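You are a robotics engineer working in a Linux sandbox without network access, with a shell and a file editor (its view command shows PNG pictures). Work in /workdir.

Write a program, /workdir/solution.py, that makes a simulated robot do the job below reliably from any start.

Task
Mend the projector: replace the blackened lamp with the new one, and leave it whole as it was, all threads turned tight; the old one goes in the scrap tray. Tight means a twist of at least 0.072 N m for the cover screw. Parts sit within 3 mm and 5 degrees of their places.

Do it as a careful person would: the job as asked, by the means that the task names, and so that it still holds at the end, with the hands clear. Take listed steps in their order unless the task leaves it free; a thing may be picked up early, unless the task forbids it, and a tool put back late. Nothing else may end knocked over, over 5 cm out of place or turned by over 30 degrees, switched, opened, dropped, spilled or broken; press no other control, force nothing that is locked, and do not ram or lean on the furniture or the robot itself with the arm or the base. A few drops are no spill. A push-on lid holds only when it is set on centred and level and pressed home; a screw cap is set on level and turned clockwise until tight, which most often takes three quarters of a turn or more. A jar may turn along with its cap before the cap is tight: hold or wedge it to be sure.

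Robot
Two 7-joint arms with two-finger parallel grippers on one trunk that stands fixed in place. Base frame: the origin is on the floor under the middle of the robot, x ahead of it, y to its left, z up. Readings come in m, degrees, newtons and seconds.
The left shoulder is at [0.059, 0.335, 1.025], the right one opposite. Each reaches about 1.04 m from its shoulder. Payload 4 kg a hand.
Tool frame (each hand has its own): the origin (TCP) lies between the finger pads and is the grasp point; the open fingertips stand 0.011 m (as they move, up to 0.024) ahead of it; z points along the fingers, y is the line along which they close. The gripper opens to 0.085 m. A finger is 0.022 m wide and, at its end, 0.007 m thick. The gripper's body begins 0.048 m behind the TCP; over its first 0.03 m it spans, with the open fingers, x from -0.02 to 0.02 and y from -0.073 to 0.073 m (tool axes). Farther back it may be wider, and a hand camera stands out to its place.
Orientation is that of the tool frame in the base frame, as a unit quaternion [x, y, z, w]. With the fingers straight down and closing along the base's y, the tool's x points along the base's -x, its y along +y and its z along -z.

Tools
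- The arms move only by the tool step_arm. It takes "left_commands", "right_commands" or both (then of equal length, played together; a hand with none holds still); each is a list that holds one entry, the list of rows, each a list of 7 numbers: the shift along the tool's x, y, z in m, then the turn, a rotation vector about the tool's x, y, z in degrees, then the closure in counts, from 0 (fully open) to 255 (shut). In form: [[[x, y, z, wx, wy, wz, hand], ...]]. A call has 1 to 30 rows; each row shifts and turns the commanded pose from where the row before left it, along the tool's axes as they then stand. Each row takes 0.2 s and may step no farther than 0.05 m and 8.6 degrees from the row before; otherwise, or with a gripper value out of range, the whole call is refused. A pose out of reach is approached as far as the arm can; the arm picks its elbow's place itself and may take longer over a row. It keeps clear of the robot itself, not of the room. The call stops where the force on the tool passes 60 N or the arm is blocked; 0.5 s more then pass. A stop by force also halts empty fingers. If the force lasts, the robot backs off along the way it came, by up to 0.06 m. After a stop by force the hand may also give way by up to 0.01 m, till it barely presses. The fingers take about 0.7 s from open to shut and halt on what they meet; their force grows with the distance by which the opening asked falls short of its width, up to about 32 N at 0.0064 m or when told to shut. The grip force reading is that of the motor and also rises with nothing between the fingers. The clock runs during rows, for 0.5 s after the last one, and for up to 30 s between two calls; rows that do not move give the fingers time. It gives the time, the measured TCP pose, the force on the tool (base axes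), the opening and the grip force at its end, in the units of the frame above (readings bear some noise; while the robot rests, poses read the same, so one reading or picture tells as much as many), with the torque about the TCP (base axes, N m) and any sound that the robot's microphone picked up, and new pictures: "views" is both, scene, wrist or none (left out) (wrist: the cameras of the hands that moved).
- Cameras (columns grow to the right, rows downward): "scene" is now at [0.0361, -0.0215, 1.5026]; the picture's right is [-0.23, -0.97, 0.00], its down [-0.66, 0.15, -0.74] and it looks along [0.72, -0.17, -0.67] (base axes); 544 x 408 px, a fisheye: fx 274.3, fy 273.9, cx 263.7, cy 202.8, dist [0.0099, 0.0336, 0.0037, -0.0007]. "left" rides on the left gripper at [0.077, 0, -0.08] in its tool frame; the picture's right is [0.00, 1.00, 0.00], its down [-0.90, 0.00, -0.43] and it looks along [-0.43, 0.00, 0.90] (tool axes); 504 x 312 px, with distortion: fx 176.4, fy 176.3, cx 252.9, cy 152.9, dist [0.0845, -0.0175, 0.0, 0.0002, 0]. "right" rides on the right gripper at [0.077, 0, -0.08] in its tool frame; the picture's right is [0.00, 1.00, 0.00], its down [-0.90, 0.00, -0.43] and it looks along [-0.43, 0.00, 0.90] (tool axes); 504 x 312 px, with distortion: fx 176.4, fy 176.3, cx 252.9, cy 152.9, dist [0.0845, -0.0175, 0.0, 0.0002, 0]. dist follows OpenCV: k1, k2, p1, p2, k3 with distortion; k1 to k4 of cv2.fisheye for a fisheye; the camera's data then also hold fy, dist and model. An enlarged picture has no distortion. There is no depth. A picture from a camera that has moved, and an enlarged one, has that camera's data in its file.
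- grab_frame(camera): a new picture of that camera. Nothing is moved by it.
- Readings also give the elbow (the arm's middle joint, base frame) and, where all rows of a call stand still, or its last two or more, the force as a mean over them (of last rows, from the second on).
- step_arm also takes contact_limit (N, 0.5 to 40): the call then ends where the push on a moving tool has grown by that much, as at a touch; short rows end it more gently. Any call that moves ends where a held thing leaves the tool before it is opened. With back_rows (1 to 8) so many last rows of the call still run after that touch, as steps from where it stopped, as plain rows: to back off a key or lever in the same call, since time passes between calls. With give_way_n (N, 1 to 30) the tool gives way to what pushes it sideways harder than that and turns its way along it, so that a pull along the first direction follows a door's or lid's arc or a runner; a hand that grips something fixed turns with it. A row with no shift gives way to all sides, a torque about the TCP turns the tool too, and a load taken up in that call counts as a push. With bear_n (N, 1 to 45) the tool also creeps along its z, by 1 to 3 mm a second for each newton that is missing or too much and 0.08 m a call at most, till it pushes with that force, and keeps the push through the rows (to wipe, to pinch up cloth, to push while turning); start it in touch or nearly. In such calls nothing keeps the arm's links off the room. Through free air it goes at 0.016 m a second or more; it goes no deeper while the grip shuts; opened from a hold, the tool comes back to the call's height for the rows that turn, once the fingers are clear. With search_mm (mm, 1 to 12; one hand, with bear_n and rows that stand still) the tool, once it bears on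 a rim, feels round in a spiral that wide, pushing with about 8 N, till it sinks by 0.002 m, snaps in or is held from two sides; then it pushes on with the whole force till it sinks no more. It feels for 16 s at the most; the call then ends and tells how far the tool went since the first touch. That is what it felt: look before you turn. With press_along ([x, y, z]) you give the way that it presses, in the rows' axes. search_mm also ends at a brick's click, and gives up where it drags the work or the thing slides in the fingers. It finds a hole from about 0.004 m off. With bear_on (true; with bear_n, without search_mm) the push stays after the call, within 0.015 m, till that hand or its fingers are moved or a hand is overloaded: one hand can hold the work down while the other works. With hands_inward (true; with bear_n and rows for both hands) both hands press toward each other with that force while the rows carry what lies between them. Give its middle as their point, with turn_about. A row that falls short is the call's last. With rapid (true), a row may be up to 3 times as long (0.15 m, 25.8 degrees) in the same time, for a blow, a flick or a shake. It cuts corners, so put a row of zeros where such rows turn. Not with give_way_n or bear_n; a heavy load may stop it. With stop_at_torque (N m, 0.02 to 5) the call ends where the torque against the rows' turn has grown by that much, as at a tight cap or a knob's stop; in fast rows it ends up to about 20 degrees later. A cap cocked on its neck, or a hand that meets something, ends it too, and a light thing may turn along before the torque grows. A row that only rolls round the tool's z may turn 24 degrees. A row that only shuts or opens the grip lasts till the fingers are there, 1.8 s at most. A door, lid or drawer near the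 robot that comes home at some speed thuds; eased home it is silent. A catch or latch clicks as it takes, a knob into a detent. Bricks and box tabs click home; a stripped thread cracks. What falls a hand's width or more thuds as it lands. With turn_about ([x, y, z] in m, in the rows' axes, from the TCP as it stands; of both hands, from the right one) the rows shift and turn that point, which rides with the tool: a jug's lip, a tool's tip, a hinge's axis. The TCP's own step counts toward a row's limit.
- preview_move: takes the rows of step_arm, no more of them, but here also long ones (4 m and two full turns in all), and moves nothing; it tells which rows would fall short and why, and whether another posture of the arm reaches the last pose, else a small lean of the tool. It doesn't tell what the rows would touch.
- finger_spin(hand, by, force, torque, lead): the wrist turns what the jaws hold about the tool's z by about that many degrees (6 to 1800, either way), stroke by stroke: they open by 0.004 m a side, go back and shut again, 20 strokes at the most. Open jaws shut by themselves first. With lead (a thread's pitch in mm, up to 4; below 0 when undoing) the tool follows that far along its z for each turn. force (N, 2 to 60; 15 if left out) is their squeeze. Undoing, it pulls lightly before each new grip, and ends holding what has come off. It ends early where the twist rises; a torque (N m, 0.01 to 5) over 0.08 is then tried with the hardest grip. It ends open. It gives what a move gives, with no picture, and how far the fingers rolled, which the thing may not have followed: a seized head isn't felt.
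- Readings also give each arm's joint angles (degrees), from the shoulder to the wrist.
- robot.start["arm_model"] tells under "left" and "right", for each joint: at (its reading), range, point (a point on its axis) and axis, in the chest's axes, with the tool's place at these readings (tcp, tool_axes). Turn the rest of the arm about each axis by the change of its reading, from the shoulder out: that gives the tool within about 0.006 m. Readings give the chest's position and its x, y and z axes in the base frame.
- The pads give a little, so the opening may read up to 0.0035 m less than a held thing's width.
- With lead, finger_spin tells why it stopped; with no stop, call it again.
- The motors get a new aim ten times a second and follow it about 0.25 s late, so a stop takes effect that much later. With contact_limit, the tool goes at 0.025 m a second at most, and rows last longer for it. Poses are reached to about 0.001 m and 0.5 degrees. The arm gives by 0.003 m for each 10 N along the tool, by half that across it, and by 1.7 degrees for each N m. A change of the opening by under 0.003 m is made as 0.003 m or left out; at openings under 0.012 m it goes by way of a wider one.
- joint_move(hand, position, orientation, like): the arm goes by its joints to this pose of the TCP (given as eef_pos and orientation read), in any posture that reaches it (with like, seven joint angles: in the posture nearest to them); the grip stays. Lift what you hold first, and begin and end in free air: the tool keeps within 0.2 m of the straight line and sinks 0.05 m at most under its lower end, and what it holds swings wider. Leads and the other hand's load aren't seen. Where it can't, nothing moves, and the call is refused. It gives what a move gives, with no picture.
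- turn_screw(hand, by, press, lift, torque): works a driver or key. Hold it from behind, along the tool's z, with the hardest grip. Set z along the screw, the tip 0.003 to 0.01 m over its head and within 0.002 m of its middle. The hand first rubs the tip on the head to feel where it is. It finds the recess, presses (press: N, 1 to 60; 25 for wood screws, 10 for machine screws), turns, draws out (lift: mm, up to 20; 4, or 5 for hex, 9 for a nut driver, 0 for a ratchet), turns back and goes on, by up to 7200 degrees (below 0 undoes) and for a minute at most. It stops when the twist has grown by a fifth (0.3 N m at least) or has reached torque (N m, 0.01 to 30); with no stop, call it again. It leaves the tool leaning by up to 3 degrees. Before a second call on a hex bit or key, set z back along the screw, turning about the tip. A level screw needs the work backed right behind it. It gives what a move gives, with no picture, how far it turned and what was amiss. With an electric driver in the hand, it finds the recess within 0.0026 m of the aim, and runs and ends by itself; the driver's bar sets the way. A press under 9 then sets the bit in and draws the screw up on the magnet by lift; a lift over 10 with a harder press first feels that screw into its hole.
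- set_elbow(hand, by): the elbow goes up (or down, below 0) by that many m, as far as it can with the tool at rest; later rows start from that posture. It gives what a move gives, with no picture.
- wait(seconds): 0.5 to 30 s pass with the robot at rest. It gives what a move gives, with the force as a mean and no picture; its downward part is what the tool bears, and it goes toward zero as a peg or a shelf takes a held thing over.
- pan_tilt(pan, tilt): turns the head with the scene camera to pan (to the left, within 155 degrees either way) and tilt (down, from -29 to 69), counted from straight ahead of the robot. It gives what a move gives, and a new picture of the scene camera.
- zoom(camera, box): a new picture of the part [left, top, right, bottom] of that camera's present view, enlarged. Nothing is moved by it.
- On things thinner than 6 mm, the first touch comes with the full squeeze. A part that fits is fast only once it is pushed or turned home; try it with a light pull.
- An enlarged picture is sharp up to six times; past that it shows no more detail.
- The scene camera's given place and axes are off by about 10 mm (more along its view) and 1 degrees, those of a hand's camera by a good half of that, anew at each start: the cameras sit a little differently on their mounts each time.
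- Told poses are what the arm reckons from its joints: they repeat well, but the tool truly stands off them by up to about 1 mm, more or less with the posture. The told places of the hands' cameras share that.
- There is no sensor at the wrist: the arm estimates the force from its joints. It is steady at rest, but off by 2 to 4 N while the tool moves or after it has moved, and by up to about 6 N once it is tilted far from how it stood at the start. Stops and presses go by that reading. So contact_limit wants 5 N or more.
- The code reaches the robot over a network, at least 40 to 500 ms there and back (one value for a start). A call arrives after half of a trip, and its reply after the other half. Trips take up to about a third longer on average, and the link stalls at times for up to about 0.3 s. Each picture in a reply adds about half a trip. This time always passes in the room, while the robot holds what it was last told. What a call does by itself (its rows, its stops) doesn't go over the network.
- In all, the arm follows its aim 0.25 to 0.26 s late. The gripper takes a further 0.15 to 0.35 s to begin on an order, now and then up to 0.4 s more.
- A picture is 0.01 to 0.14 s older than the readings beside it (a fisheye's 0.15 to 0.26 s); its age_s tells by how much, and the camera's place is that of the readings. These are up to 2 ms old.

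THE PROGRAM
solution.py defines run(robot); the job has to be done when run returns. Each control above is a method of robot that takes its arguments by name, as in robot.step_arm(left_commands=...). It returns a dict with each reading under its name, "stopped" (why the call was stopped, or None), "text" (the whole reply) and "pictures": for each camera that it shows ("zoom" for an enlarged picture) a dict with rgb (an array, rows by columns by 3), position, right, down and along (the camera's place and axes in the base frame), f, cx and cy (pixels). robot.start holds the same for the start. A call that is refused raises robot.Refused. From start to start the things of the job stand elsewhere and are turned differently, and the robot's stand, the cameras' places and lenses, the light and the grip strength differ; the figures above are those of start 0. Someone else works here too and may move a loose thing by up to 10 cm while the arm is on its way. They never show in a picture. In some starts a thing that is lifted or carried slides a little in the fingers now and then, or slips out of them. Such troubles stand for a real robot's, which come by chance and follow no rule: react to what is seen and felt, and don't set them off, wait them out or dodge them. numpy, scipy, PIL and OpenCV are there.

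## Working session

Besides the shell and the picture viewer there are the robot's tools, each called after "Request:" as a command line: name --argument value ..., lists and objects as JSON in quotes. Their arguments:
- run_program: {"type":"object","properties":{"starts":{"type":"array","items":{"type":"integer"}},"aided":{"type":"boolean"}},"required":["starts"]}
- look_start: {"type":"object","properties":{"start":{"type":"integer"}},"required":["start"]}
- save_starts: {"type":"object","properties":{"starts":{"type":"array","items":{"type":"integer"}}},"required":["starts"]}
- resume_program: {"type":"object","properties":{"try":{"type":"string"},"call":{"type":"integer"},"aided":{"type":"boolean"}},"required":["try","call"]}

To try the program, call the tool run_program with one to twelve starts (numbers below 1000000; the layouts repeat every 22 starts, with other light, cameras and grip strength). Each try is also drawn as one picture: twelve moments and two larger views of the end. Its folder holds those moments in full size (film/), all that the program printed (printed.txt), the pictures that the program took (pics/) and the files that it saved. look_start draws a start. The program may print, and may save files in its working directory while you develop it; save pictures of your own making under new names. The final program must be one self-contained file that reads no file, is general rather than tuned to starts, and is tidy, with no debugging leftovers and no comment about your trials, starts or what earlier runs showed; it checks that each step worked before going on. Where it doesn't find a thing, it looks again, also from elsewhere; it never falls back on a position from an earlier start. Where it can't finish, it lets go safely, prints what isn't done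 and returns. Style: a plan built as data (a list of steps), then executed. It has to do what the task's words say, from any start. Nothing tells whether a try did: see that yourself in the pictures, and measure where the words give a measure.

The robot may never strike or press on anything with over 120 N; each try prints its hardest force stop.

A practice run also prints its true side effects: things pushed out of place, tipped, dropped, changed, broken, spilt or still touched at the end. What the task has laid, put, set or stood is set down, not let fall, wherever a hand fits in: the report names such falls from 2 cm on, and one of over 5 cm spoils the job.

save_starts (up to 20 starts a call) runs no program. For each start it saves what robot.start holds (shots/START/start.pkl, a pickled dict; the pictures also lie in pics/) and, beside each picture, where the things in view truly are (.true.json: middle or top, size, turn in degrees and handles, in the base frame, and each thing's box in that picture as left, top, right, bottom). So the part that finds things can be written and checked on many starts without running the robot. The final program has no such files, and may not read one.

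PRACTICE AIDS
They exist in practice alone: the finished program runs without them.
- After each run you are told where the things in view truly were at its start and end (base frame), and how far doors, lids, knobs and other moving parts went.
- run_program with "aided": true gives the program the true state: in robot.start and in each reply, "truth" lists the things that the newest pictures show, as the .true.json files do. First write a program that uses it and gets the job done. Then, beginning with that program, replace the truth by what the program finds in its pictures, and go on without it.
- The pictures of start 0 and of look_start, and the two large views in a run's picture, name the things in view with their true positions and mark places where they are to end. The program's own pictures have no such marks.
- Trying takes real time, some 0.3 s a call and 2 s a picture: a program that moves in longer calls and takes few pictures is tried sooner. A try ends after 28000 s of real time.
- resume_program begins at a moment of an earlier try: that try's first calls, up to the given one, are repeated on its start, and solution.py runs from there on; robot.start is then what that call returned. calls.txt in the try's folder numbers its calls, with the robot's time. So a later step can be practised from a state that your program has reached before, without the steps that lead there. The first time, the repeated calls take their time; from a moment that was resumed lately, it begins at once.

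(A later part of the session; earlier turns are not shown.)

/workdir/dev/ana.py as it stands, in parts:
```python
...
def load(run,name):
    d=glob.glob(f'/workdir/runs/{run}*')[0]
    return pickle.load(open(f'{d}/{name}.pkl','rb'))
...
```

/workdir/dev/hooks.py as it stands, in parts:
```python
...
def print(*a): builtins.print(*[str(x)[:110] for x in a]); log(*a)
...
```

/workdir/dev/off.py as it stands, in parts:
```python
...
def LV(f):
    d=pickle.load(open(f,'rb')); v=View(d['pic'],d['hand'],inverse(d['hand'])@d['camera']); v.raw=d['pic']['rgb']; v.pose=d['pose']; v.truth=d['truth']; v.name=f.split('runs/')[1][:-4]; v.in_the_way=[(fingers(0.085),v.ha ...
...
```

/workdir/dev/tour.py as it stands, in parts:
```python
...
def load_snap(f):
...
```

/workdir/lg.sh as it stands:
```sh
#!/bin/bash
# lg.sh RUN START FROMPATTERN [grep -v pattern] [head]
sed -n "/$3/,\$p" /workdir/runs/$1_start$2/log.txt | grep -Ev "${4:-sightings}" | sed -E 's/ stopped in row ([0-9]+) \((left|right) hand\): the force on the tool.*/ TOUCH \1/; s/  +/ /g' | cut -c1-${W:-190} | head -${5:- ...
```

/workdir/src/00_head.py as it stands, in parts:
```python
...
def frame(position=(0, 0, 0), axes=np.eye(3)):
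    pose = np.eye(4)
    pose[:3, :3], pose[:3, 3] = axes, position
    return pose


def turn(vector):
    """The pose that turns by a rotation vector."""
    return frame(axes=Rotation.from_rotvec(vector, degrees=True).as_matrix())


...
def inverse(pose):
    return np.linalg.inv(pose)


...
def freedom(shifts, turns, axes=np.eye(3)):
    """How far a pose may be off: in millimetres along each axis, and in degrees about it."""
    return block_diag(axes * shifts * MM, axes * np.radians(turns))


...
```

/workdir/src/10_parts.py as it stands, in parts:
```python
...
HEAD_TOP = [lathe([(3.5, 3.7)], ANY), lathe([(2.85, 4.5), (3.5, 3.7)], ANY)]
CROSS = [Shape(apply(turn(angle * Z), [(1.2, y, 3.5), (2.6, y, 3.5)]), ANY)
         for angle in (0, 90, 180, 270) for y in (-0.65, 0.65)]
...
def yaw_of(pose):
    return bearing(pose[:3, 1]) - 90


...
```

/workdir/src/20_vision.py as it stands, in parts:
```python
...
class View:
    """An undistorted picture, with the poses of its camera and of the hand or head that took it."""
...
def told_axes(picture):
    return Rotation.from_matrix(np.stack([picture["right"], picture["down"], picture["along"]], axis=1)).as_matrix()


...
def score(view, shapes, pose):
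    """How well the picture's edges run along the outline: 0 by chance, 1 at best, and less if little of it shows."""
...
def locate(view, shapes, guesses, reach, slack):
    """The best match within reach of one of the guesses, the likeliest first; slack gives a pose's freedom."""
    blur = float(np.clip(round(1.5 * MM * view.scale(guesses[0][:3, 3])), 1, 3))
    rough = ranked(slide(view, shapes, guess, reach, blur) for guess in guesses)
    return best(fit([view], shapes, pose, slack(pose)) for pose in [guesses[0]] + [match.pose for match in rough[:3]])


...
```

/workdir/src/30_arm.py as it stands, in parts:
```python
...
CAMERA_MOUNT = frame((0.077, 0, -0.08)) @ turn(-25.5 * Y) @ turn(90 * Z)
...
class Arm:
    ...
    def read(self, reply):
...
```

```bash
cd /workdir; ls runs/072_start6/ runs/072_start6/pics | tail -40; cat mont.py; cat dev/off.py; cat dev/tour.py | head -40
```

```text
074_zoom.json
074_zoom.png
075_zoom.json
075_zoom.png
076_zoom.json
076_zoom.png
077_zoom.json
077_zoom.png
081_zoom.json
081_zoom.png
082_zoom.json
082_zoom.png
087_zoom.json
087_zoom.png
104_zoom.json
104_zoom.png
106_zoom.json
106_zoom.png
107_zoom.json
107_zoom.png
113_zoom.json
113_zoom.png
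114_zoom.json
114_zoom.png
119_zoom.json
119_zoom.png
121_zoom.json
121_zoom.png
126_zoom.json
126_zoom.png
127_zoom.json
127_zoom.png
133_zoom.json
133_zoom.png
134_zoom.json
134_zoom.png
140_zoom.json
140_zoom.png
141_zoom.json
141_zoom.png
import sys
from PIL import Image, ImageDraw
fs=sys.argv[2:]; n=int(sys.argv[1])
ims=[Image.open(f).convert('RGB') for f in fs]
w=max(i.width for i in ims); h=max(i.height for i in ims)
M=Image.new('RGB',(w*n,h*((len(ims)+n-1)//n)))
for i,im in enumerate(ims):
    M.paste(im,((i%n)*w,(i//n)*h)); ImageDraw.Draw(M).text(((i%n)*w+3,(i//n)*h+3),fs[i].split('/')[-1],fill=(255,255,0))
M.save('/workdir/pics/m.png')
import sys,glob,pickle,time
for f in sorted(glob.glob('/workdir/src/[0123]*.py')): exec(compile(open(f).read(),f,'exec'))
from PIL import Image
np.set_printoptions(precision=4,suppress=True,linewidth=160)
def LV(f):
    d=pickle.load(open(f,'rb')); v=View(d['pic'],d['hand'],inverse(d['hand'])@d['camera']); v.raw=d['pic']['rgb']; v.pose=d['pose']; v.truth=d['truth']; v.name=f.split('runs/')[1][:-4]; v.in_the_way=[(fingers(0.085),v.hand)]; return v
def draw(v,shapes,pose,k=1):
    im=cv2.resize(v.raw,None,fx=k,fy=k,interpolation=cv2.INTER_CUBIC)
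    for t,_,px,n in outline(v,shapes,pose,5):
        for u in px:
            if abs(u)<3000: cv2.circle(im,(int(round((u.real+.5)*k-.5)),int(round((u.imag+.5)*k-.5))),0 if k==1 else 1,(0,255,0),-1)
    return im
def crop(v,im,pose,mid,r,k):
    c=(v.project(apply(pose,mid))+.5)*k; r=int(r); im=cv2.copyMakeBorder(im,r,r,r,r,cv2.BORDER_CONSTANT); return im[int(c.imag):int(c.imag)+2*r,int(c.real):int(c.real)+2*r]
def mont(ims,n,name='m'):
    h=max(i.shape[0] for i in ims); w=max(i.shape[1] for i in ims); M=np.zeros((h*((len(ims)+n-1)//n),w*n,3),np.uint8)
    for i,im in enumerate(ims): M[h*(i//n):h*(i//n)+im.shape[0],w*(i%n):w*(i%n)+im.shape[1]]=im
    Image.fromarray(M).save(f'/workdir/pics/{name}.png')
def true_lamp(v,name='lamp'):
    t=v.truth.get(name)
    if not t: return None
    t=t[0]
    if t['tilt']<10: return frame(np.array(t['centre'])-.0285*Z)
def tune(make,g,views,poses,slack,steps=(.6,.3,.15)):
    g=np.array(g,float)
    def sc(g,poses):
        t=0
        for v,P in zip(views,poses):
            for tint,_,px,n in outline(v,make(g),P,2):
                ok=v.shows(px,2); s=agreement(pick_up_pixels(v.slope(tint,1.2),px),n,tint)[ok]; t+=np.sqrt(np.maximum(s,0)).mean()*ok.sum()**.5 if ok.any() else 0
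        return t
    for st in steps:
        poses=[fit([v],make(g),P,slack).pose for v,P in zip(views,poses)]; b=sc(g,poses)
        for _ in range(3):
          for i in range(len(g)):
            for d in(st,-st):
                h=g.copy(); h[i]+=d; s=sc(h,poses)
                if s>b: b,g=s,h; break
    return g,poses
exec(open('/workdir/dev/off.py').read())
exec(compile(open('/workdir/src/40_bench.py').read(),'b','exec')); exec(compile(open('/workdir/src/50_job.py').read(),'j','exec'))
class Fake:
    start=pickle.load(open('/workdir/shots/0/start.pkl','rb'))
def load_tour(f):
    T=pickle.load(open(f,'rb'))
    for t in T:
        vs=[]
        for d in t['views']:
            v=View(d['pic'],d['hand'],inverse(d['hand'])@d['camera']); v.raw=d['pic']['rgb']; v.in_the_way=[(fingers(0.085),v.hand)]; vs.append(v)
        t['views']=vs
    truth={}
    for t in T: truth.update(t['truth'])
    return T,truth
def true_proj(truth):
    c=truth['lamp cover'][0]; return frame([*c['centre'][:2],.8072])@turn(c['yaw']*Z)
def load_snap(f):
    import io
    job=Job(Fake); PARTS=['projector','leaflet','tray','driver','new_lamp','old_lamp','shield','cover','pegs']
    class U(pickle.Unpickler):
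        def persistent_load(s,n): return Fake if n=='robot' else job.arms[int(n[3])] if n.startswith('arm') else globals()[n] if n.startswith('BY_') else eval('job.'+n,dict(job=job))
    d=U(open(f,'rb')).load(); vars(job).update(d['job']); job.head.mount=d['head']
    for s,v in zip(job.screws,d['screws']): vars(s).update({k:x for k,x in v.items() if k!='hole'})
    for a,v in zip(job.arms,d['arms']): vars(a).update(v)
    for n,v in d['parts'].items(): vars(getattr(job,n)).update(v)
    return job
```

```bash
cd /workdir; python3 mont.py 2 runs/072_start6/pics/{106,107,114,141}_zoom.png; cat runs/072_start6/pics/107_zoom.json
```

```text
{"position": [0.5902, -0.0057, 1.0417], "right": [-0.9654, 0.2609, -0.0028], "down": [0.2506, 0.9301, 0.2683], "along": [0.0726, 0.2583, -0.9633], "f": 1064.7, "cx": 251.2, "cy": 448.0, "age_s": 0.116}
```

View /workdir/pics/m.png

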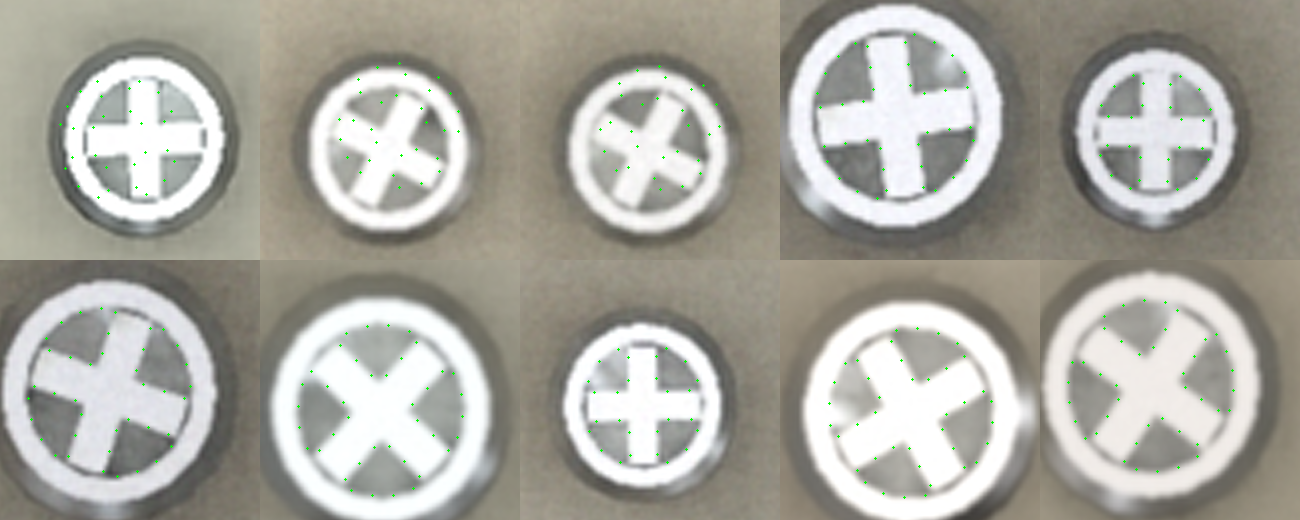

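```bash
cd /workdir; cat > /tmp/a.py <<'E'
exec(open('/workdir/dev/tour.py').read())
import json
job=load_snap('/workdir/runs/072_start6/snap_trouble_c93.pkl')
for n,e in (('107','v021'),('114','v022'),('121','v023'),('127','v024'),('134','v025'),('141','v026')):
    v0=LV(f'/workdir/runs/072_start6/{e}_projector.pkl')
    j=json.load(open(f'/workdir/runs/072_start6/pics/{n}_zoom.json')); j['rgb']=np.array(Image.open(f'/workdir/runs/072_start6/pics/{n}_zoom.png').convert('RGB'))
    hand=frame(v0.hand[:3,3]+np.array(j['position'])-v0.pose[:3,3]*0-(v0.hand@CAMERA_MOUNT)[:3,3], told_axes(j)@CAMERA_MOUNT[:3,:3].T)
    v=View(j,hand,inverse(v0.hand)@v0.camera)
    pose=v0.pose@job.screws[0].hole.offset
    m=locate(v,CROSS,[pose@turn(a*Z) for a in range(0,90,6)],.003,lambda _:freedom((1,1,0),(0,0,4)))
    print(n,'%.2f'%m.score,'%.1f'%(yaw_of(m.pose)%90),(-117)%90,((m.pose-pose)[:3,3]*1000).round(1))
    h=locate(v,HEAD_TOP,[pose],.003,lambda _:freedom((1,1,0),(0,0,0)))
    print('   head %.2f'%h.score,((h.pose-pose)[:3,3]*1000).round(1),[round(score(v,CROSS,h.pose@turn(a*Z)),2) for a in range(0,90,6)])
E
python3 /tmp/a.py; grep -h " slots" runs/072_start*/log.txt | awk '{print $7}' | sort -n | head -20 | tr '\n' ' '
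```

```text
107 0.58 64.5 63 [0.8 0.4 0. ]
   head 0.81 [0.9 0.4 0. ] [0.56, 0.42, -0.1, -0.18, -0.28, -0.22, 0.02, 0.1, -0.08, -0.32, -0.41, -0.3, -0.02, 0.03, 0.15]
114 0.23 81.1 63 [0.2 1.  0. ]
   head 0.82 [0.6 0.7 0. ] [0.28, 0.04, -0.15, -0.15, -0.11, 0.04, 0.08, 0.01, 0.0, -0.11, -0.24, -0.1, -0.0, -0.09, 0.15]
121 0.32 67.2 63 [-0.9 -1.8  0. ]
   head 0.81 [0.5 1.3 0. ] [0.46, 0.12, -0.17, -0.11, -0.14, -0.23, -0.15, 0.03, 0.04, -0.14, -0.12, 0.0, 0.06, -0.02, 0.17]
127 0.32 68.0 63 [-0.9 -2.4  0. ]
   head 0.81 [0.4 0.6 0. ] [0.42, 0.22, -0.2, -0.24, -0.28, -0.11, 0.08, 0.03, -0.07, -0.22, -0.12, -0.07, -0.21, -0.22, -0.13]
134 0.40 65.1 63 [0.7 0.7 0. ]
   head 0.75 [0.6 0.7 0. ] [0.44, 0.38, -0.02, -0.2, -0.19, -0.05, 0.03, -0.15, -0.09, -0.22, -0.27, -0.08, -0.18, -0.08, 0.17]
141 0.36 56.1 63 [-2.2  4.1  0. ]
   head 0.78 [0.5 0.7 0. ] [0.57, 0.2, -0.21, -0.16, -0.11, 0.01, 0.06, -0.1, -0.1, -0.1, 0.11, -0.03, -0.03, -0.11, 0.06]
cover the the the the the the 0.76 0.78 0.82 0.84 0.85 0.86 0.86 0.86 0.86 0.87 0.88 0.88 0.88 
```

```bash
cd /workdir; ls -t dev | head -60 | tr '\n' ' '; ls; ls runs | sed 's/_start.*//' | uniq -c | tr '\n' ' '; ls *.md *.txt 2>/dev/null
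```

```text
hooks.py drv.py q1.py p3.py p2lib.py p2.py p1.py c14.py c13.py c12.py c11.py c10.py cd.py cc.py cb.py ca.py c9.py c8.py x13.py c7.py x12.py c6.py b6.py c5.py c4.py c3.py c2.py c1.py x11.py slips.py x10.py b9.py b8.py b7.py tour.py b5.py lay.pkl b4.py b3.py b2.py b1.py td.py x9.py x8.py z8.py x7.py z6.py e3.py e2.py z5.py e1.py z4.py z3.py z2.py z1.py x6.py y3.py y2.py y1.py x5.py __pycache__
big.py
build.sh
dev
last.sh
lay.py
lay2.py
lg.sh
mk.sh
mont.py
pics
resume.sh
runs
shots
smoke.sh
solution.py
src
src_old
src_old2
src_old3
src_old_044
src_old_048
src_old_050
src_old_054
src_old_062
src_old_063
src_old_067
src_old_068
src_old_070
src_old_072
start0
      1 003       1 004       1 005       1 006       1 007       1 008       1 009       1 010       1 011       1 012       1 013       1 014       1 015       1 016       1 017       8 018       1 019       1 020       1 021       1 022       1 023       1 024       1 025       8 026       1 027       6 028       4 029       4 030       2 031       1 032       2 033       2 034      10 035       1 036       3 037      12 038      12 039       8 040       1 041       8 042      12 043      12 044       1 045       1 046      12 047       1 048      12 049      12 050       4 051       4 052      12 053       1 054       1 055       1 056       1 057       1 058       1 059       1 060       1 061       1 062      12 063       1 064       1 065       1 066       1 067      12 068       1 069       4 070      12 071      12 072 
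```

```bash
cd /workdir; for f in runs/0[4-7]*_start*/log.txt; do grep -H -B1 "slipped out" $f | grep -E "left the tool|slipped out" | sed -E "s/runs\/(.*)\/log.txt[-:]/\1/; s/F \[.*//; s/\['([a-z_]*)'.*'([a-z_]*)', '([a-z_]*)', 'pl', 'play', 'read'\]/\1 \2 \3/; s/  +/ /g" | cut -c1-130; done | head -120
```

```text
040_start1 626 c390 TROUBLE the screwdriver slipped out of the fingers ['drive_screws', 'take_driver', 'take', 'move', 'play']
040_start1 626 c390 Could not break the cover screws loose: the screwdriver slipped out of the fingers.
042_start18 raise Trouble(f"the {lost.name} slipped out of the fingers")
042_start18<run_path>.Trouble: the screwdriver slipped out of the fingers
042_start6 282 c182 TRIAL (1.5, 0) 1 TROUBLE the screwdriver slipped out of the fingers
042_start6 raise Trouble(f"the {lost.name} slipped out of the fingers")
042_start6<run_path>.Trouble: the screwdriver slipped out of the fingers
044_start1 627 c336 left 10 {} [0.646, 0.6758, 0.9915] 
044_start1 627 c336 TROUBLE the heat shield slipped out of the fingers ['set_aside', 'carry', 'put', 'go', 'travel', 'move', 'play
044_start6 1617 c863 TROUBLE the screwdriver slipped out of the fingers ['drive_screws', 'put_driver_back', 'carry', 'put', 'go', 
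047_start12 632 c351 left 3 {} [0.5936, -0.0196, 0.9548] 
047_start12 632 c351 TROUBLE the cover slipped out of the fingers ['lift_cover', 'set_aside', 'carry', 'take', 'move', 'play', 're
047_start19 366 c189 TROUBLE the screwdriver slipped out of the fingers ['drive_screws', 'drive', 'turn_joints', 'joint_move', 're
047_start2 450 c247 TROUBLE the screwdriver slipped out of the fingers ['drive_screws', 'drive', 'turn_joints', 'joint_move', 'rea
049_start6 942 c530 left 3 {} [0.5704, 0.5335, 0.893] 
049_start6 942 c530 TROUBLE the cover slipped out of the fingers ['fit_part', 'carry', 'take', 'move', 'play', 'read']
050_start10 176 c106 TROUBLE the screwdriver slipped out of the fingers ['drive_screws', 'drive', 'turn_joints', 'joint_move', 're
050_start10 432 c261 left 10 {} [0.7359, 0.3417, 0.9693] 
050_start10 432 c261 TROUBLE the screwdriver slipped out of the fingers ['drive_screws', 'drive', 'turn_joints', 'play', 'read']
052_start10 200 c127 TROUBLE the screwdriver slipped out of the fingers ['drive_screws', 'drive', 'turn_joints', 'joint_move', 're
053_start10 1407 c789 TROUBLE the cover screw slipped out of the fingers ['fit_screw', 'move_screw', 'play', 'read']
053_start18 801 c441 right 2 {} [0.7603, -0.2609, 0.7986] 
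053_start18 801 c441 TROUBLE the cover screw slipped out of the fingers ['park_screw', 'move_screw', 'move', 'play', 'read']
053_start19 697 c335 right 7 {} [0.72, -0.3512, 0.813] 
053_start19 697 c335 TROUBLE the cover screw slipped out of the fingers ['park_screw', 'move_screw', 'ap', 'approach', 'go', 'trav
054_start19 raise Trouble(f"the {self.give_up().name} slipped out of the fingers")
054_start19<run_path>.Trouble: the cover screw slipped out of the fingers
060_start19 772 c372 TROUBLE the cover screw slipped out of the fingers ['move_screw', 'insert_screw', 'ap', 'approach', 'go', 'ma
063_start1 168 c105 left 9 {'contact_limit': 30} [0.7352, 0.352, 0.8079] 
063_start1 168 c105 TROUBLE the screwdriver slipped out of the fingers ['drive_screws', 'take_driver', 'take', 'feel_to', 'play', 
063_start1 220 c143 TROUBLE the screwdriver slipped out of the fingers ['drive_screws', 'drive', 'turn_joints', 'joint_move', 'rea
063_start10 337 c194 TROUBLE the screwdriver slipped out of the fingers ['drive_screws', 'drive', 'turn_joints', 'joint_move', 're
063_start3 151 c103 TROUBLE the screwdriver slipped out of the fingers ['drive_screws', 'drive', 'turn_joints', 'joint_move', 'rea
063_start3 1135 c641 right 3 {} [0.6799, -0.3126, 0.8998] 
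063_start3 1135 c641 TROUBLE the heat shield slipped out of the fingers ['fit_part', 'carry', 'take', 'move', 'play', 'read']
063_start3 2029 c1169 TROUBLE the screwdriver slipped out of the fingers ['drive_screws', 'drive', 'turn_joints', 'joint_move', 'r
063_start4 1273 c689 right 6 {} [0.8198, -0.347, 0.9398] 
063_start4 1273 c689 TROUBLE the cover screw slipped out of the fingers ['run_screw_in', 'move_screw', 'insert_screw', 'ap', 'appr
063_start4 1811 c1026 right 3 {} [0.7203, -0.1684, 0.8643] 
063_start4 1811 c1026 TROUBLE the screwdriver slipped out of the fingers ['drive_screws', 'take_driver', 'take', 'move', 'play', '
063_start8 735 c396 left 2 {} [0.5856, 0.0036, 0.9907] 
063_start8 735 c396 TROUBLE the cover slipped out of the fingers ['set_aside', 'carry', 'put', 'go', 'travel', 'move', 'play', 're
063_start8 1874 c1018 right 30 {} [0.5552, -0.3, 1.0228] 
063_start8 1874 c1018 TROUBLE the screwdriver slipped out of the fingers ['drive_screws', 'put_driver_back', 'carry', 'put', 'go',
063_start8 2223 c1204 right 30 {} [0.5903, -0.2407, 1.0104] 
063_start8 2223 c1204 TROUBLE the screwdriver slipped out of the fingers ['drive_screws', 'put_driver_back', 'carry', 'put', 'go',
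070_start2 616 c385 right 13 {'contact_limit': 10} [0.6577, -0.0823, 0.8051] 
070_start2 616 c385 TROUBLE the screwdriver slipped out of the fingers put_driver_back put feel_to
070_start3 152 c111 right 3 {} [0.7304, -0.1686, 0.8655] 
070_start3 152 c111 TROUBLE the screwdriver slipped out of the fingers drive_screws take move
070_start3 293 c208 right 10 {} [0.6715, -0.3291, 0.9998] 
070_start3 293 c208 TROUBLE the screwdriver slipped out of the fingers put_driver_back travel move
071_start16 183 c108 left 2 {} [0.7464, 0.3577, 0.8799] 
071_start16 183 c108 TROUBLE the screwdriver slipped out of the fingers drive_screws travel move
071_start5 1286 c714 right 16 {} [0.7186, -0.2121, 0.9595] 
071_start5 1286 c714 TROUBLE the cover screw slipped out of the fingers run_screw_in travel move
071_start5 1881 c1030 right 2 {} [0.6428, -0.1873, 0.8394] 
071_start5 1881 c1030 TROUBLE the screwdriver slipped out of the fingers put_driver_back swivel_driver move
072_start1 168 c106 left 3 {} [0.7341, 0.3509, 0.8641] 
072_start1 168 c106 TROUBLE the screwdriver slipped out of the fingers drive_screws take move
072_start1 1263 c743 TROUBLE the cover screw slipped out of the fingers run_screw_in touch_down feel_to
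072_start10 1139 c658 left 6 {} [0.8935, 0.3212, 0.9603] 
072_start10 1139 c658 TROUBLE the cover screw slipped out of the fingers run_screw_in travel move
072_start11 1236 c746 TROUBLE the cover screw slipped out of the fingers run_screw_in touch_down feel_to
072_start3 915 c548 right 4 {} [0.6812, -0.3179, 0.9806] 
072_start3 915 c548 TROUBLE the heat shield slipped out of the fingers fit_part travel move
072_start4 1564 c870 right 13 {} [0.7177, -0.1688, 0.8726] 
072_start4 1564 c870 TROUBLE the screwdriver slipped out of the fingers drive_screws travel move
```

```bash
cd /workdir; W=220 ./lg.sh 072 4 'STEP 17' 'sightings' 24; echo; W=220 ./lg.sh 072 9 'STEP 13' 'sightings' 40
```

```text
 1238 c688 STEP 17 put the second screw back and run it in real 1306
 1238 c688 plan pair of pegs cost 2.9 right [ 0.8201 -0.345 0.7865] tilt 20 posture [ 0.657 62.744 0.436 43.494 1.142]
 1245 c692 examine right pair of pegs v108 score 0.76 [ 0.8174 -0.3228 0.7602] d 0.15 err [-0.7 1.1 0.2] yaw -83.7/-84.0
 1245 c693 head v109 score 0.93 off [-0.4 -1.2 0. ] true [([0.5, 0.5, 0.6], 103.0, 0)]
 1254 c698 right 26 {'contact_limit': 6} [0.8204, -0.3462, 0.79] F [0.1, -0.5, 1.2] T -0.03 w 0.0 g 31.8 j [6, 63, 21, 54, -26, 46, 15] TOUCH 12
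 1260 c703 TROUBLE the fingers did not get the screw ['run_screw_in', 'move_screw', 'take_screw']
 1268 c707 STEP 17 put the second screw back and run it in real 1325
 1268 c707 plan pair of pegs cost 2.9 right [ 0.8199 -0.3465 0.7865] tilt 20 posture [ 0.657 62.708 0.499 43.447 1.304]
 1271 c710 examine right pair of pegs v110 score 0.70 [ 0.8174 -0.3239 0.7602] d 0.15 err [-0.6 0. 0.2] yaw -83.8/-84.0
 1271 c711 head v111 score 0.94 off [ 1.6 -0.9 0. ] true [([0.6, 0.2, 0.6], 101.0, 0)]
 1282 c718 right 26 {'contact_limit': 6} [0.8211, -0.3479, 0.7901] F [0.3, -0.9, 0.9] T 0.01 w 0.0 g 29.8 j [6, 63, 19, 54, -25, 46, 15] TOUCH 11
 1292 c725 pinched w 0.0087 g 39.9 right [ 0.8215 -0.3493 0.7997] tilt 20 posture [ 0.659 61.902 0.763 44.858 1.622]
 1292 c725 plan projector cost 0.9 right [0.627 0.0212 0.9135] tilt 20 posture [ 0.655 51.124 20.41 69.232 78.182]
 1298 c729 examine right projector v112 score 0.91 [ 0.6456 -0.0143 0.8074] d 0.24 err [-0.7 -1. 0.2] yaw -84.9/-86.0 tilt 0.0/0
 1298 c730 mouth v113 score 0.71 off [ 0.6 -0.3 0. ] true []
 1307 c736 right 19 {'contact_limit': 6} [0.6274, 0.0204, 0.9164] F [-0.4, -1.3, -0.4] T 0.06 w 0.0087 g 39.8 j [21, 51, -4, 55, -17, 68, 77] TOUCH 9
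 1307 c736 screw at [[-0.1, -0.3, 5.7]] tilt 0.3
 1316 c742 right 19 {'contact_limit': 6} [0.6276, 0.0227, 0.9132] F [0.0, 0.5, 0.3] T 0.09 w 0.0087 g 40.3 j [21, 51, -4, 55, -17, 68, 77] TOUCH 12
 1316 c742 screw at [[0.1, 1.9, 2.5]] tilt 0.1
 1322 c747 examine right projector v114 score 0.98 [ 0.6457 -0.0141 0.8074] d 0.23 err [-0.7 -0.8 0.2] yaw -84.9/-86.0 tilt 0.0/0
 1322 c748 head v115 score 0.95 off [ 0.5 -0.1 0. ] true [([0.0, 0.2, 0.3], -148.0, 0)]
 1322 c748 plan projector cost 0.1 left [0.6275 0.0209 0.9074] tilt 0 posture [ 0.677 53.93 0. 79.772 0. ]
 1333 c753 examine left projector v116 score 0.98 [ 0.6451 -0.0137 0.8074] d 0.22 err [-1.3 -0.4 0.2] yaw -84.8/-86.0 tilt 0.0/0
 1342 c756 left 26 {'contact_limit': 6} [0.6374, 0.0022, 0.9075] F [0.7, -0.9, 0.7] T -0.11 w 0.0 g 29.5 j [37, 57, 25, 42, -21, 84, 8] TOUCH 20

 842 c480 STEP 13 fit the new lamp real 954
 842 c480 plan new lamp cost 4.9 right [ 0.8043 -0.0572 0.7875] tilt 20 posture [ 0.692 68.67 2.733 51.65 -7.597]
 858 c486 examine right new lamp v077 score 0.94 [ 0.8079 -0.0556 0.7382] d 0.24 err [-0.1 -0.6 -1.3] yaw 0.0/116.0 tilt 0.0/0
 873 c496 taken new lamp w 0.0248 g 38.5 j [22.1, 63.7, 4.8, 35.6, -2.8, 60.9, -5.2]
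 873 c497 grip new lamp v078 sc 0.85 moved [ 0.4 -0.4 -0.8] turn [-0.2 0. -0.1] w 0.0248 new err [-0.2 -0.2 -1.6] yaw -165.4/116.0 tilt 0.2/0
 873 c497 plan projector cost 1.7 right [0.5614 0.0674 0.8536] tilt 20 posture [ 0.594 47.955 22.228 50.28 69.897]
 879 c501 examine right projector v079 score 0.71 [0.5605 0.0698 0.8073] d 0.24 err [-1.5 -0.2 0.1] yaw -106.6/-108.0 tilt 0.0/0
 880 c503 grip new lamp v080 sc 0.70 moved [-2.4 1. 1.6] turn [-0.7 0. -0.3] w 0.0248 new err [-0.3 -1.4 -3.9] yaw -91.7/-170.0 tilt 0.8/0
 893 c510 right 30 {'contact_limit': 6} [0.5608, 0.0674, 0.8633] F [1.9, -0.4, 4.6] T 0.03 w 0.0248 g 38.8 j [20, 49, -19, 72, -3, 51, 58] TOUCH 15
 893 c510 touched [ 0.6 -0.8 7.3] right [0.5608 0.0674 0.8633] tilt 20 posture [ 0.601 47.873 21.713 53.334 69.906]
 894 c511 right 4 {'bear_n': 11.9} [0.5611, 0.0673, 0.8553] F [4.1, 1.7, 4.2] T 0.15 w 0.0248 g 39.0 j [20, 50, -19, 72, -3, 50, 59] 
 894 c511 home [ 1.1 -1. -0.7]
 901 c516 examine right projector v081 score 0.85 [0.5601 0.07 0.8073] d 0.24 err [-1.3 -0.1 0.1] yaw -107.1/-108.0 tilt 0.0/0
 901 c517 TROUBLE the new lamp is not in its seat ['fit_part', 'carry', 'put', 'check_seat']
 905 c519 STEP 13 fit the new lamp real 1000
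 908 c522 examine right new lamp v082 score 0.78 [0.5607 0.0701 0.8062] d 0.27 err [-0.3 0.1 -0.3] yaw -107.1/-169.0 tilt 0.0/0
 908 c523 examine right new lamp v083 score 0.76 [0.5609 0.0699 0.8062] d 0.27 err [-0.1 -0.1 -0.3] yaw -107.1/-169.0 tilt 0.0/0
 908 c523 plan new lamp cost 2.4 left [0.5609 0.0699 0.8539] tilt 0 posture [ 0.584 44.867 0. 59.462 100.722]
 922 c528 examine left new lamp v084 score 0.71 [0.5611 0.0705 0.8055] d 0.22 err [ 0.1 0.5 -1. ] yaw -107.1/-169.0 tilt 0.0/0
 938 c538 taken new lamp w 0.0248 g 38.9 j [34.0, 39.5, 12.8, 70.1, -8.5, 71.4, -94.0]
 938 c539 grip new lamp v085 sc 0.82 moved [-0.2 -0.1 -1.2] turn [ 0.1 -0. 0. ] w 0.0248 new err [-0.3 0.5 -0.1] yaw -107.2/-169.0 tilt 0.0/0
 938 c539 plan projector cost 1.3 left [0.5601 0.0702 0.8537] tilt 0 posture [ 0.583 44.761 0.011 59.24 100.747]
 942 c543 examine left projector v086 score 0.88 [0.5608 0.0709 0.8073] d 0.22 err [-0.6 0.8 0.1] yaw -107.2/-108.0 tilt 0.0/0
 943 c545 grip new lamp v087 sc 0.81 moved [ 0. -0. 0.] turn [ 0. -0. -0.] w 0.0248 new err [-0. 0.6 -0.7] yaw -107.2/-168.0 tilt 0.4/0
 958 c552 left 30 {'contact_limit': 6} [0.5614, 0.0713, 0.853] F [1.0, 1.2, 2.2] T 0.04 w 0.0248 g 38.6 j [34, 45, 12, 77, -10, 59, -93] TOUCH 26
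 958 c552 touched [ 0.5 0.3 -0.7] left [0.5614 0.0713 0.853 ] tilt 0 posture [ 0.584 44.911 0. 59.316 100.448]
 959 c553 left 4 {'bear_n': 12.9} [0.5617, 0.0711, 0.853] F [-0.8, 1.9, 12.3] T 0.04 w 0.0248 g 38.4 j [34, 45, 12, 77, -10, 59, -93] 
 959 c553 home [ 1. 0. -0.7]
 966 c558 examine left projector v088 score 0.90 [0.5611 0.0711 0.8073] d 0.22 err [-0.1 0.9 0.1] yaw -107.4/-108.0 tilt 0.0/0
 966 c559 seat new lamp v089 [0.7 0.32 0.21] err [0.1 0.1 0.8] yaw -107.4/-169.0 tilt 0.0/0
 966 c559 STEP 14 put the heat shield back real 1047
 966 c559 plan heat shield cost 0.1 left [0.5594 0.3385 0.806 ] tilt 0 posture [ 0.509 41.665 0. 44.608 14.6 ]
 972 c563 examine left heat shield v090 score 0.84 [0.5593 0.3389 0.7395] d 0.24 err [-0.7 0.9 -0.5] yaw 0.0/72.0 tilt 0.0/0
 987 c573 taken heat shield w 0.0389 g 38.4 j [1.0, 34.0, 3.1, 89.3, -1.7, 56.4, -12.6]
 987 c574 grip heat shield v091 sc 0.56 moved [ 1.9 -0.2 -5. ] turn [-0.1 0. -0. ] w 0.0389 new err [1.6 1.1 5.3] yaw -164.9/72.0 tilt 0.1/0
 987 c574 plan projector cost 0.1 left [0.5614 0.0697 0.8692] tilt 0 posture [ 0.591 44.185 0.218 62.379 115.624]
 993 c578 examine left projector v092 score 0.88 [0.5607 0.0704 0.8073] d 0.24 err [-0.9 0.3 0.1] yaw -107.0/-108.0 tilt 0.0/0
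 995 c580 grip heat shield v093 sc 0.71 moved [-1.9 0.2 5.2] turn [0.2 0. 0. ] w 0.0389 new err [ 0.2 0.6 -0.8] yaw -91.8/145.0 tilt 0.5/1
 1009 c587 left 30 {'contact_limit': 6} [0.5609, 0.0713, 0.8736] F [1.6, 2.0, 1.0] T -0.17 w 0.0389 g 38.7 j [36, 44, 17, 76, -13, 63, -106] TOUCH 25
 1009 c587 touched [ 0.2 0.1 -0.8] left [0.5609 0.0713 0.8736] tilt 0 posture [ 0.589 43.509 0.041 62.229 115.649]
```

```bash
cd /workdir; W=200 ./lg.sh 072 11 'STEP 17' 'sightings' 20; echo; W=200 ./lg.sh 072 16 'STEP 18' 'sightings|examine|plan' 90 | tail -62
```

```text
 1196 c715 STEP 17 put the second screw back and run it in real 1266
 1196 c715 plan pair of pegs cost 2.8 right [ 0.7514 -0.3012 0.787 ] tilt 20 posture [ 0.644 60.787 22.427 54.454 77.282]
 1202 c719 examine right pair of pegs v108 score 0.80 [ 0.7532 -0.2797 0.7607] d 0.16 err [ 0.8 -0.6 0.7] yaw -92.4/-92.0
 1202 c720 head v109 score 0.94 off [ 0.1 -0.1 0. ] true [([-1.3, 0.4, 0.1], -37.0, 0)]
 1213 c727 right 26 {'contact_limit': 6} [0.7534, -0.3029, 0.7907] F [0.4, -0.4, 1.0] T 0.17 w 0.0 g 18.8 j [4, 62, 24, 58, -46, 62, 89] TOUCH 12
 1222 c735 pinched w 0.0089 g 28.7 right [ 0.7524 -0.3017 0.8001] tilt 20 posture [ 0.647 59.939 21.97 55.956 76.335]
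 1222 c735 plan projector cost 0.7 right [0.6002 0.0608 0.9144] tilt 20 posture [ 0.623 46.042 17.839 57.162 57.311]
 1228 c739 examine right projector v110 score 0.92 [0.6078 0.0217 0.8079] d 0.24 err [-0.3 1. 0.7] yaw -101.5/-101.0 tilt 0.0/0
 1228 c740 mouth v111 score 0.86 off [ 0.4 -0.6 0. ] true []
 1236 c746 right 19 {'contact_limit': 6} [0.6009, 0.0602, 0.9167] F [0.0, 0.6, 3.6] T 0.16 w 0.0 g 23.1 j [40, 46, 23, 66, -37, 62, 69] TOUCH 11
 1236 c746 TROUBLE the cover screw slipped out of the fingers ['run_screw_in', 'move_screw', 'insert_screw', 'td', 'touch_down', 'feel_to', 'pl', 'play', 'read']
 1242 c750 STEP 17 put the second screw back and run it in real 1302
 1242 c750 plan projector cost 0.9 right [0.5995 0.0008 0.9456] tilt 10 posture [ 0.65 45.966 9.252 73.235 64.774]
 1245 c753 examine right projector v112 score 0.98 [0.6079 0.0216 0.8079] d 0.24 err [-0.3 0.9 0.7] yaw -101.5/-101.0 tilt 0.0/0
 1245 c754 head v113 score 0.93 off [ 0.5 -1.3 0. ] true [([-0.9, -0.1, -0.2], -26.0, 0)]
 1245 c754 plan projector cost 0.0 left [0.6004 0.0604 0.9079] tilt 0 posture [ 0.637 46.934 0. 72.432 0. ]
 1255 c759 examine left projector v114 score 0.98 [0.6072 0.0218 0.8079] d 0.23 err [-0.7 1.1 0.7] yaw -101.7/-101.0 tilt 0.0/0
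 1262 c762 left 26 {'contact_limit': 6} [0.6038, 0.0394, 0.9074] F [0.5, -0.5, 1.0] T 0.01 w 0.0 g 19.2 j [26, 48, -3, 58, 2, 73, -2] TOUCH 20
 1365 c804 left 26 {'contact_limit': 6} [0.6003, 0.0608, 0.9115] F [-0.7, -0.6, 1.2] T 0.06 w 0.0 g 23.6 j [9, 53, -42, 60, 33, 78, -18] TOUCH 14
 1368 c807 spin 1 -1 7 height 0.1 hold True

 1505 c884 tip [ 1.6 -0.2 -2.9] heading -26
 1506 c885 left 3 {} [0.6378, 0.4087, 0.9693] F [-1.0, -0.8, 12.2] T 0.04 w 0.0336 g 20.1 j [-7, 36, 5, 71, -8, 67, 36] 
 1506 c885 tip [ 1.9 -0.1 -2.9] heading -22
 1508 c886 left 7 {'contact_limit': 30} [0.636, 0.4089, 0.9721] F [-0.2, -0.3, -0.3] T 0.0 w 0.0336 g 20.0 j [-7, 36, 5, 71, -7, 68, 35] 
 1508 c886 tip [-0.8 0.3 -0.1] heading -22
 1510 c890 slots 0 v136 score 0.92 bearing 69.5 off [-0.9 0.7] true [69.0] [(-21.0, 0, 0.887, [-0.9, -0.4])]
 1510 c890 DRIVEN 0 -38
 1510 c891 grip screwdriver v137 sc 0.77 moved [-4.7 0.4 -1.1] turn [-0.2 -1.4 -0. ] w 0.0336 new err [-1.3 1.3 -0.9] yaw 165.4/-18.0 tilt 1.5/79
 1510 c891 ready slant -8.9
 1516 c895 grip screwdriver v139 sc 0.59 moved [-0. -0.3 -0.4] turn [ 0.2 -0.2 0. ] w 0.0336 new err [-1. -1.4 0.2] yaw -122.4/57.0 tilt 0.3/81
 1523 c897 left 21 {'contact_limit': 5} [0.5695, 0.4265, 0.9685] F [0.1, -0.7, 0.7] T 0.13 w 0.0336 g 20.0 j [10, 29, 25, 86, -6, 62, -42] TOUCH 12
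 1523 c898 bit v140 score 0.92 off [1.3 2.1 0. ] true [([-7.9, -14.5, 0.7], 133.0, 0)]
 1530 c903 left 8 {'contact_limit': 5} [0.5616, 0.4119, 0.9704] F [-0.1, 0.4, 1.0] T 0.0 w 0.0336 g 19.7 j [12, 28, 25, 87, -5, 61, -44] TOUCH 8
 1530 c903 tip [ 0.2 0.1 -1.6] heading 57
 1531 c904 left 3 {'bear_n': 9.6} [0.5615, 0.412, 0.9704] F [-1.8, 0.1, 9.0] T 0.01 w 0.0336 g 19.4 j [11, 28, 25, 87, -5, 61, -44] 
 1531 c904 tip [ 0.1 0.2 -1.6] heading 57
 1537 c905 left 25 {'bear_n': 9.6} [0.5596, 0.4162, 0.9699] F [-0.2, -1.9, 7.6] T 0.12 w 0.0336 g 20.1 j [-7, 24, 7, 91, -7, 56, 19] 
 1537 c905 tip [ 2.2 -2.2 -2.1] heading -3
 1538 c906 left 3 {} [0.5593, 0.4159, 0.9696] F [-1.1, -1.8, 7.6] T 0.06 w 0.0336 g 19.9 j [-5, 24, 8, 91, -6, 56, 13] 
 1538 c906 tip [ 2.1 -1.4 -2.3] heading 2
 1540 c907 left 7 {'contact_limit': 30} [0.5582, 0.4173, 0.9769] F [0.4, 0.2, -1.4] T -0.07 w 0.0336 g 20.0 j [-5, 24, 8, 90, -6, 57, 13] 
 1540 c907 tip [0.5 0.2 4.9] heading 2
 1543 c911 slots 1 v142 score 0.93 bearing 43.0 off [0.3 0.4] true [43.0] [(133.0, 0, 0.887, [0.1, -0.7])]
 1543 c911 DRIVEN 1 1
 1543 c912 grip screwdriver v143 sc 0.80 moved [-6.9 0.3 -4. ] turn [-0.2 -1.4 -0. ] w 0.0336 new err [-0.1 2.1 -0.7] yaw 135.4/-50.0 tilt 0.5/81
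 1543 c912 ready slant -10.4
 1548 c916 grip screwdriver v145 sc 0.63 moved [ 0. -0. -0.2] turn [ 0.1 -0.1 0. ] w 0.0336 new err [-0.7 -0.2 -1. ] yaw -161.4/15.0 tilt 0.4/81
 1556 c918 left 21 {'contact_limit': 5} [0.5708, 0.4289, 0.966] F [0.0, 0.3, 1.5] T -0.03 w 0.0336 g 19.5 j [-2, 25, 12, 90, -5, 54, -4] TOUCH 13
 1556 c919 bit v146 score 0.92 off [2.3 0.9 0. ] true [([-10.0, -12.0, 0.7], 133.0, 0)]
 1563 c924 left 9 {'contact_limit': 5} [0.5607, 0.4169, 0.968] F [0.3, 0.7, 1.6] T -0.04 w 0.0336 g 20.1 j [-1, 24, 12, 93, -4, 53, -5] TOUCH 9
 1563 c924 tip [ 0.2 -0.1 -1.5] heading 19
 1564 c925 left 3 {'bear_n': 10.4} [0.5606, 0.4169, 0.968] F [-1.8, 0.5, 9.3] T -0.04 w 0.0336 g 20.1 j [-1, 24, 12, 93, -4, 53, -5] 
 1564 c925 tip [ 0.1 -0.1 -1.5] heading 19
 1570 c926 left 25 {'bear_n': 10.4} [0.5624, 0.4219, 0.9667] F [-0.8, -0.3, 7.7] T -0.01 w 0.0336 g 19.8 j [-20, 27, -7, 87, -7, 60, 60] 
 1570 c926 tip [ 0.6 0.8 -2.8] heading -42
 1571 c927 left 3 {} [0.5614, 0.4215, 0.9666] F [0.3, 1.2, 4.9] T 0.0 w 0.0336 g 20.0 j [-20, 26, -6, 88, -7, 58, 55] 
 1571 c927 tip [ 0.3 0.6 -2.9] heading -37
 1573 c928 left 7 {'contact_limit': 30} [0.5608, 0.4206, 0.974] F [0.5, -0.3, -1.7] T -0.09 w 0.0336 g 19.9 j [-20, 26, -6, 88, -7, 60, 55] 
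 1573 c928 tip [-0.5 -0.6 4.5] heading -37
 1575 c932 slots 1 v148 score 0.93 bearing 49.8 off [0.1 0.4] true [48.0] [(138.0, 0, 0.887, [0.1, -0.5])]
 1575 c932 DRIVEN 1 7
 1575 c933 grip screwdriver v149 sc 0.78 moved [-2.8 0.1 -1.1] turn [-0.1 -0.3 -0. ] w 0.0336 new err [-1.2 1.7 -0.8] yaw 135.3/-50.0 tilt 1.0/81
 1575 c933 ready slant -10.9
 1582 c937 grip screwdriver v151 sc 0.70 moved [ 0. -0.1 -0.3] turn [ 0.1 -0.1 0. ] w 0.0336 new err [-0.2 -1.3 -0.1] yaw -111.5/66.0 tilt 0.3/81
 1590 c939 left 21 {'contact_limit': 5} [0.5715, 0.4282, 0.9662] F [-0.8, 0.5, 1.1] T -0.05 w 0.0336 g 19.9 j [8, 30, 21, 85, -1, 62, -59] TOUCH 11
 1590 c940 bit v152 score 0.91 off [0.8 2. 0. ] true [([-8.2, -14.1, 0.7], 138.0, 0)]
 1597 c945 left 9 {'contact_limit': 5} [0.5636, 0.4136, 0.968] F [0.4, -0.1, 0.6] T 0.07 w 0.0336 g 19.9 j [10, 28, 21, 87, 0, 61, -61] TOUCH 9
 1597 c945 tip [ 0.2 -0.4 -1.7] heading 69
 1598 c946 left 3 {'bear_n': 9.9} [0.5633, 0.4138, 0.968] F [-1.1, -1.3, 8.8] T 0.06 w 0.0336 g 19.9 j [10, 28, 21, 87, 0, 61, -61] 
 1598 c946 tip [ 0.2 -0.2 -1.7] heading 69
 1604 c947 left 27 {'bear_n': 9.9} [0.561, 0.4184, 0.9666] F [-1.1, 0.0, 9.8] T 0.31 w 0.0336 g 20.4 j [-11, 24, 0, 93, -2, 53, 10] 
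 1604 c947 tip [-0. 0.6 -3.1] heading 2
 1605 c948 left 3 {} [0.561, 0.4181, 0.9666] F [-1.8, 0.1, 8.3] T 0.09 w 0.0336 g 20.2 j [-10, 23, 2, 93, -2, 52, 6] 
 1605 c948 tip [ 0.2 0.5 -3.1] heading 6
 1607 c949 left 7 {'contact_limit': 30} [0.5609, 0.4178, 0.9737] F [-0.3, -0.4, 0.1] T 0.08 w 0.0336 g 20.4 j [-9, 23, 2, 92, -2, 54, 5] 
 1607 c949 tip [-0.2 0. 4. ] heading 7
 1611 c953 slots 1 v154 score 0.92 bearing 6.2 off [0.4 0.2] true [6.0] [(96.0, 0, 0.887, [0.2, -0.5])]
 1611 c953 DRIVEN 1 -36
 1611 c953 STEP 19 put the screwdriver back real 1716
 1611 c954 grip screwdriver v155 sc 0.76 moved [-2.1 -0. -1.5] turn [-0.1 -0.2 -0. ] w 0.0336 new err [-0.5 1.4 -0.8] yaw 134.7/-51.0 tilt 1.1/82
 1618 c957 grip screwdriver v156 sc 0.76 moved [-0.3 0.1 0.3] turn [ 0. -0. 0.] w 0.0336 new err [ 0.3 2.2 -1.9] yaw 105.1/-76.0 tilt 12.2/69
 1626 c958 left 30 {'contact_limit': 6} [0.73, 0.3075, 0.8269] F [0.0, 0.3, 0.8] T 0.0 w 0.0336 g 19.7 j [-16, 60, -20, 56, -6, 62, 85] TOUCH 29
```

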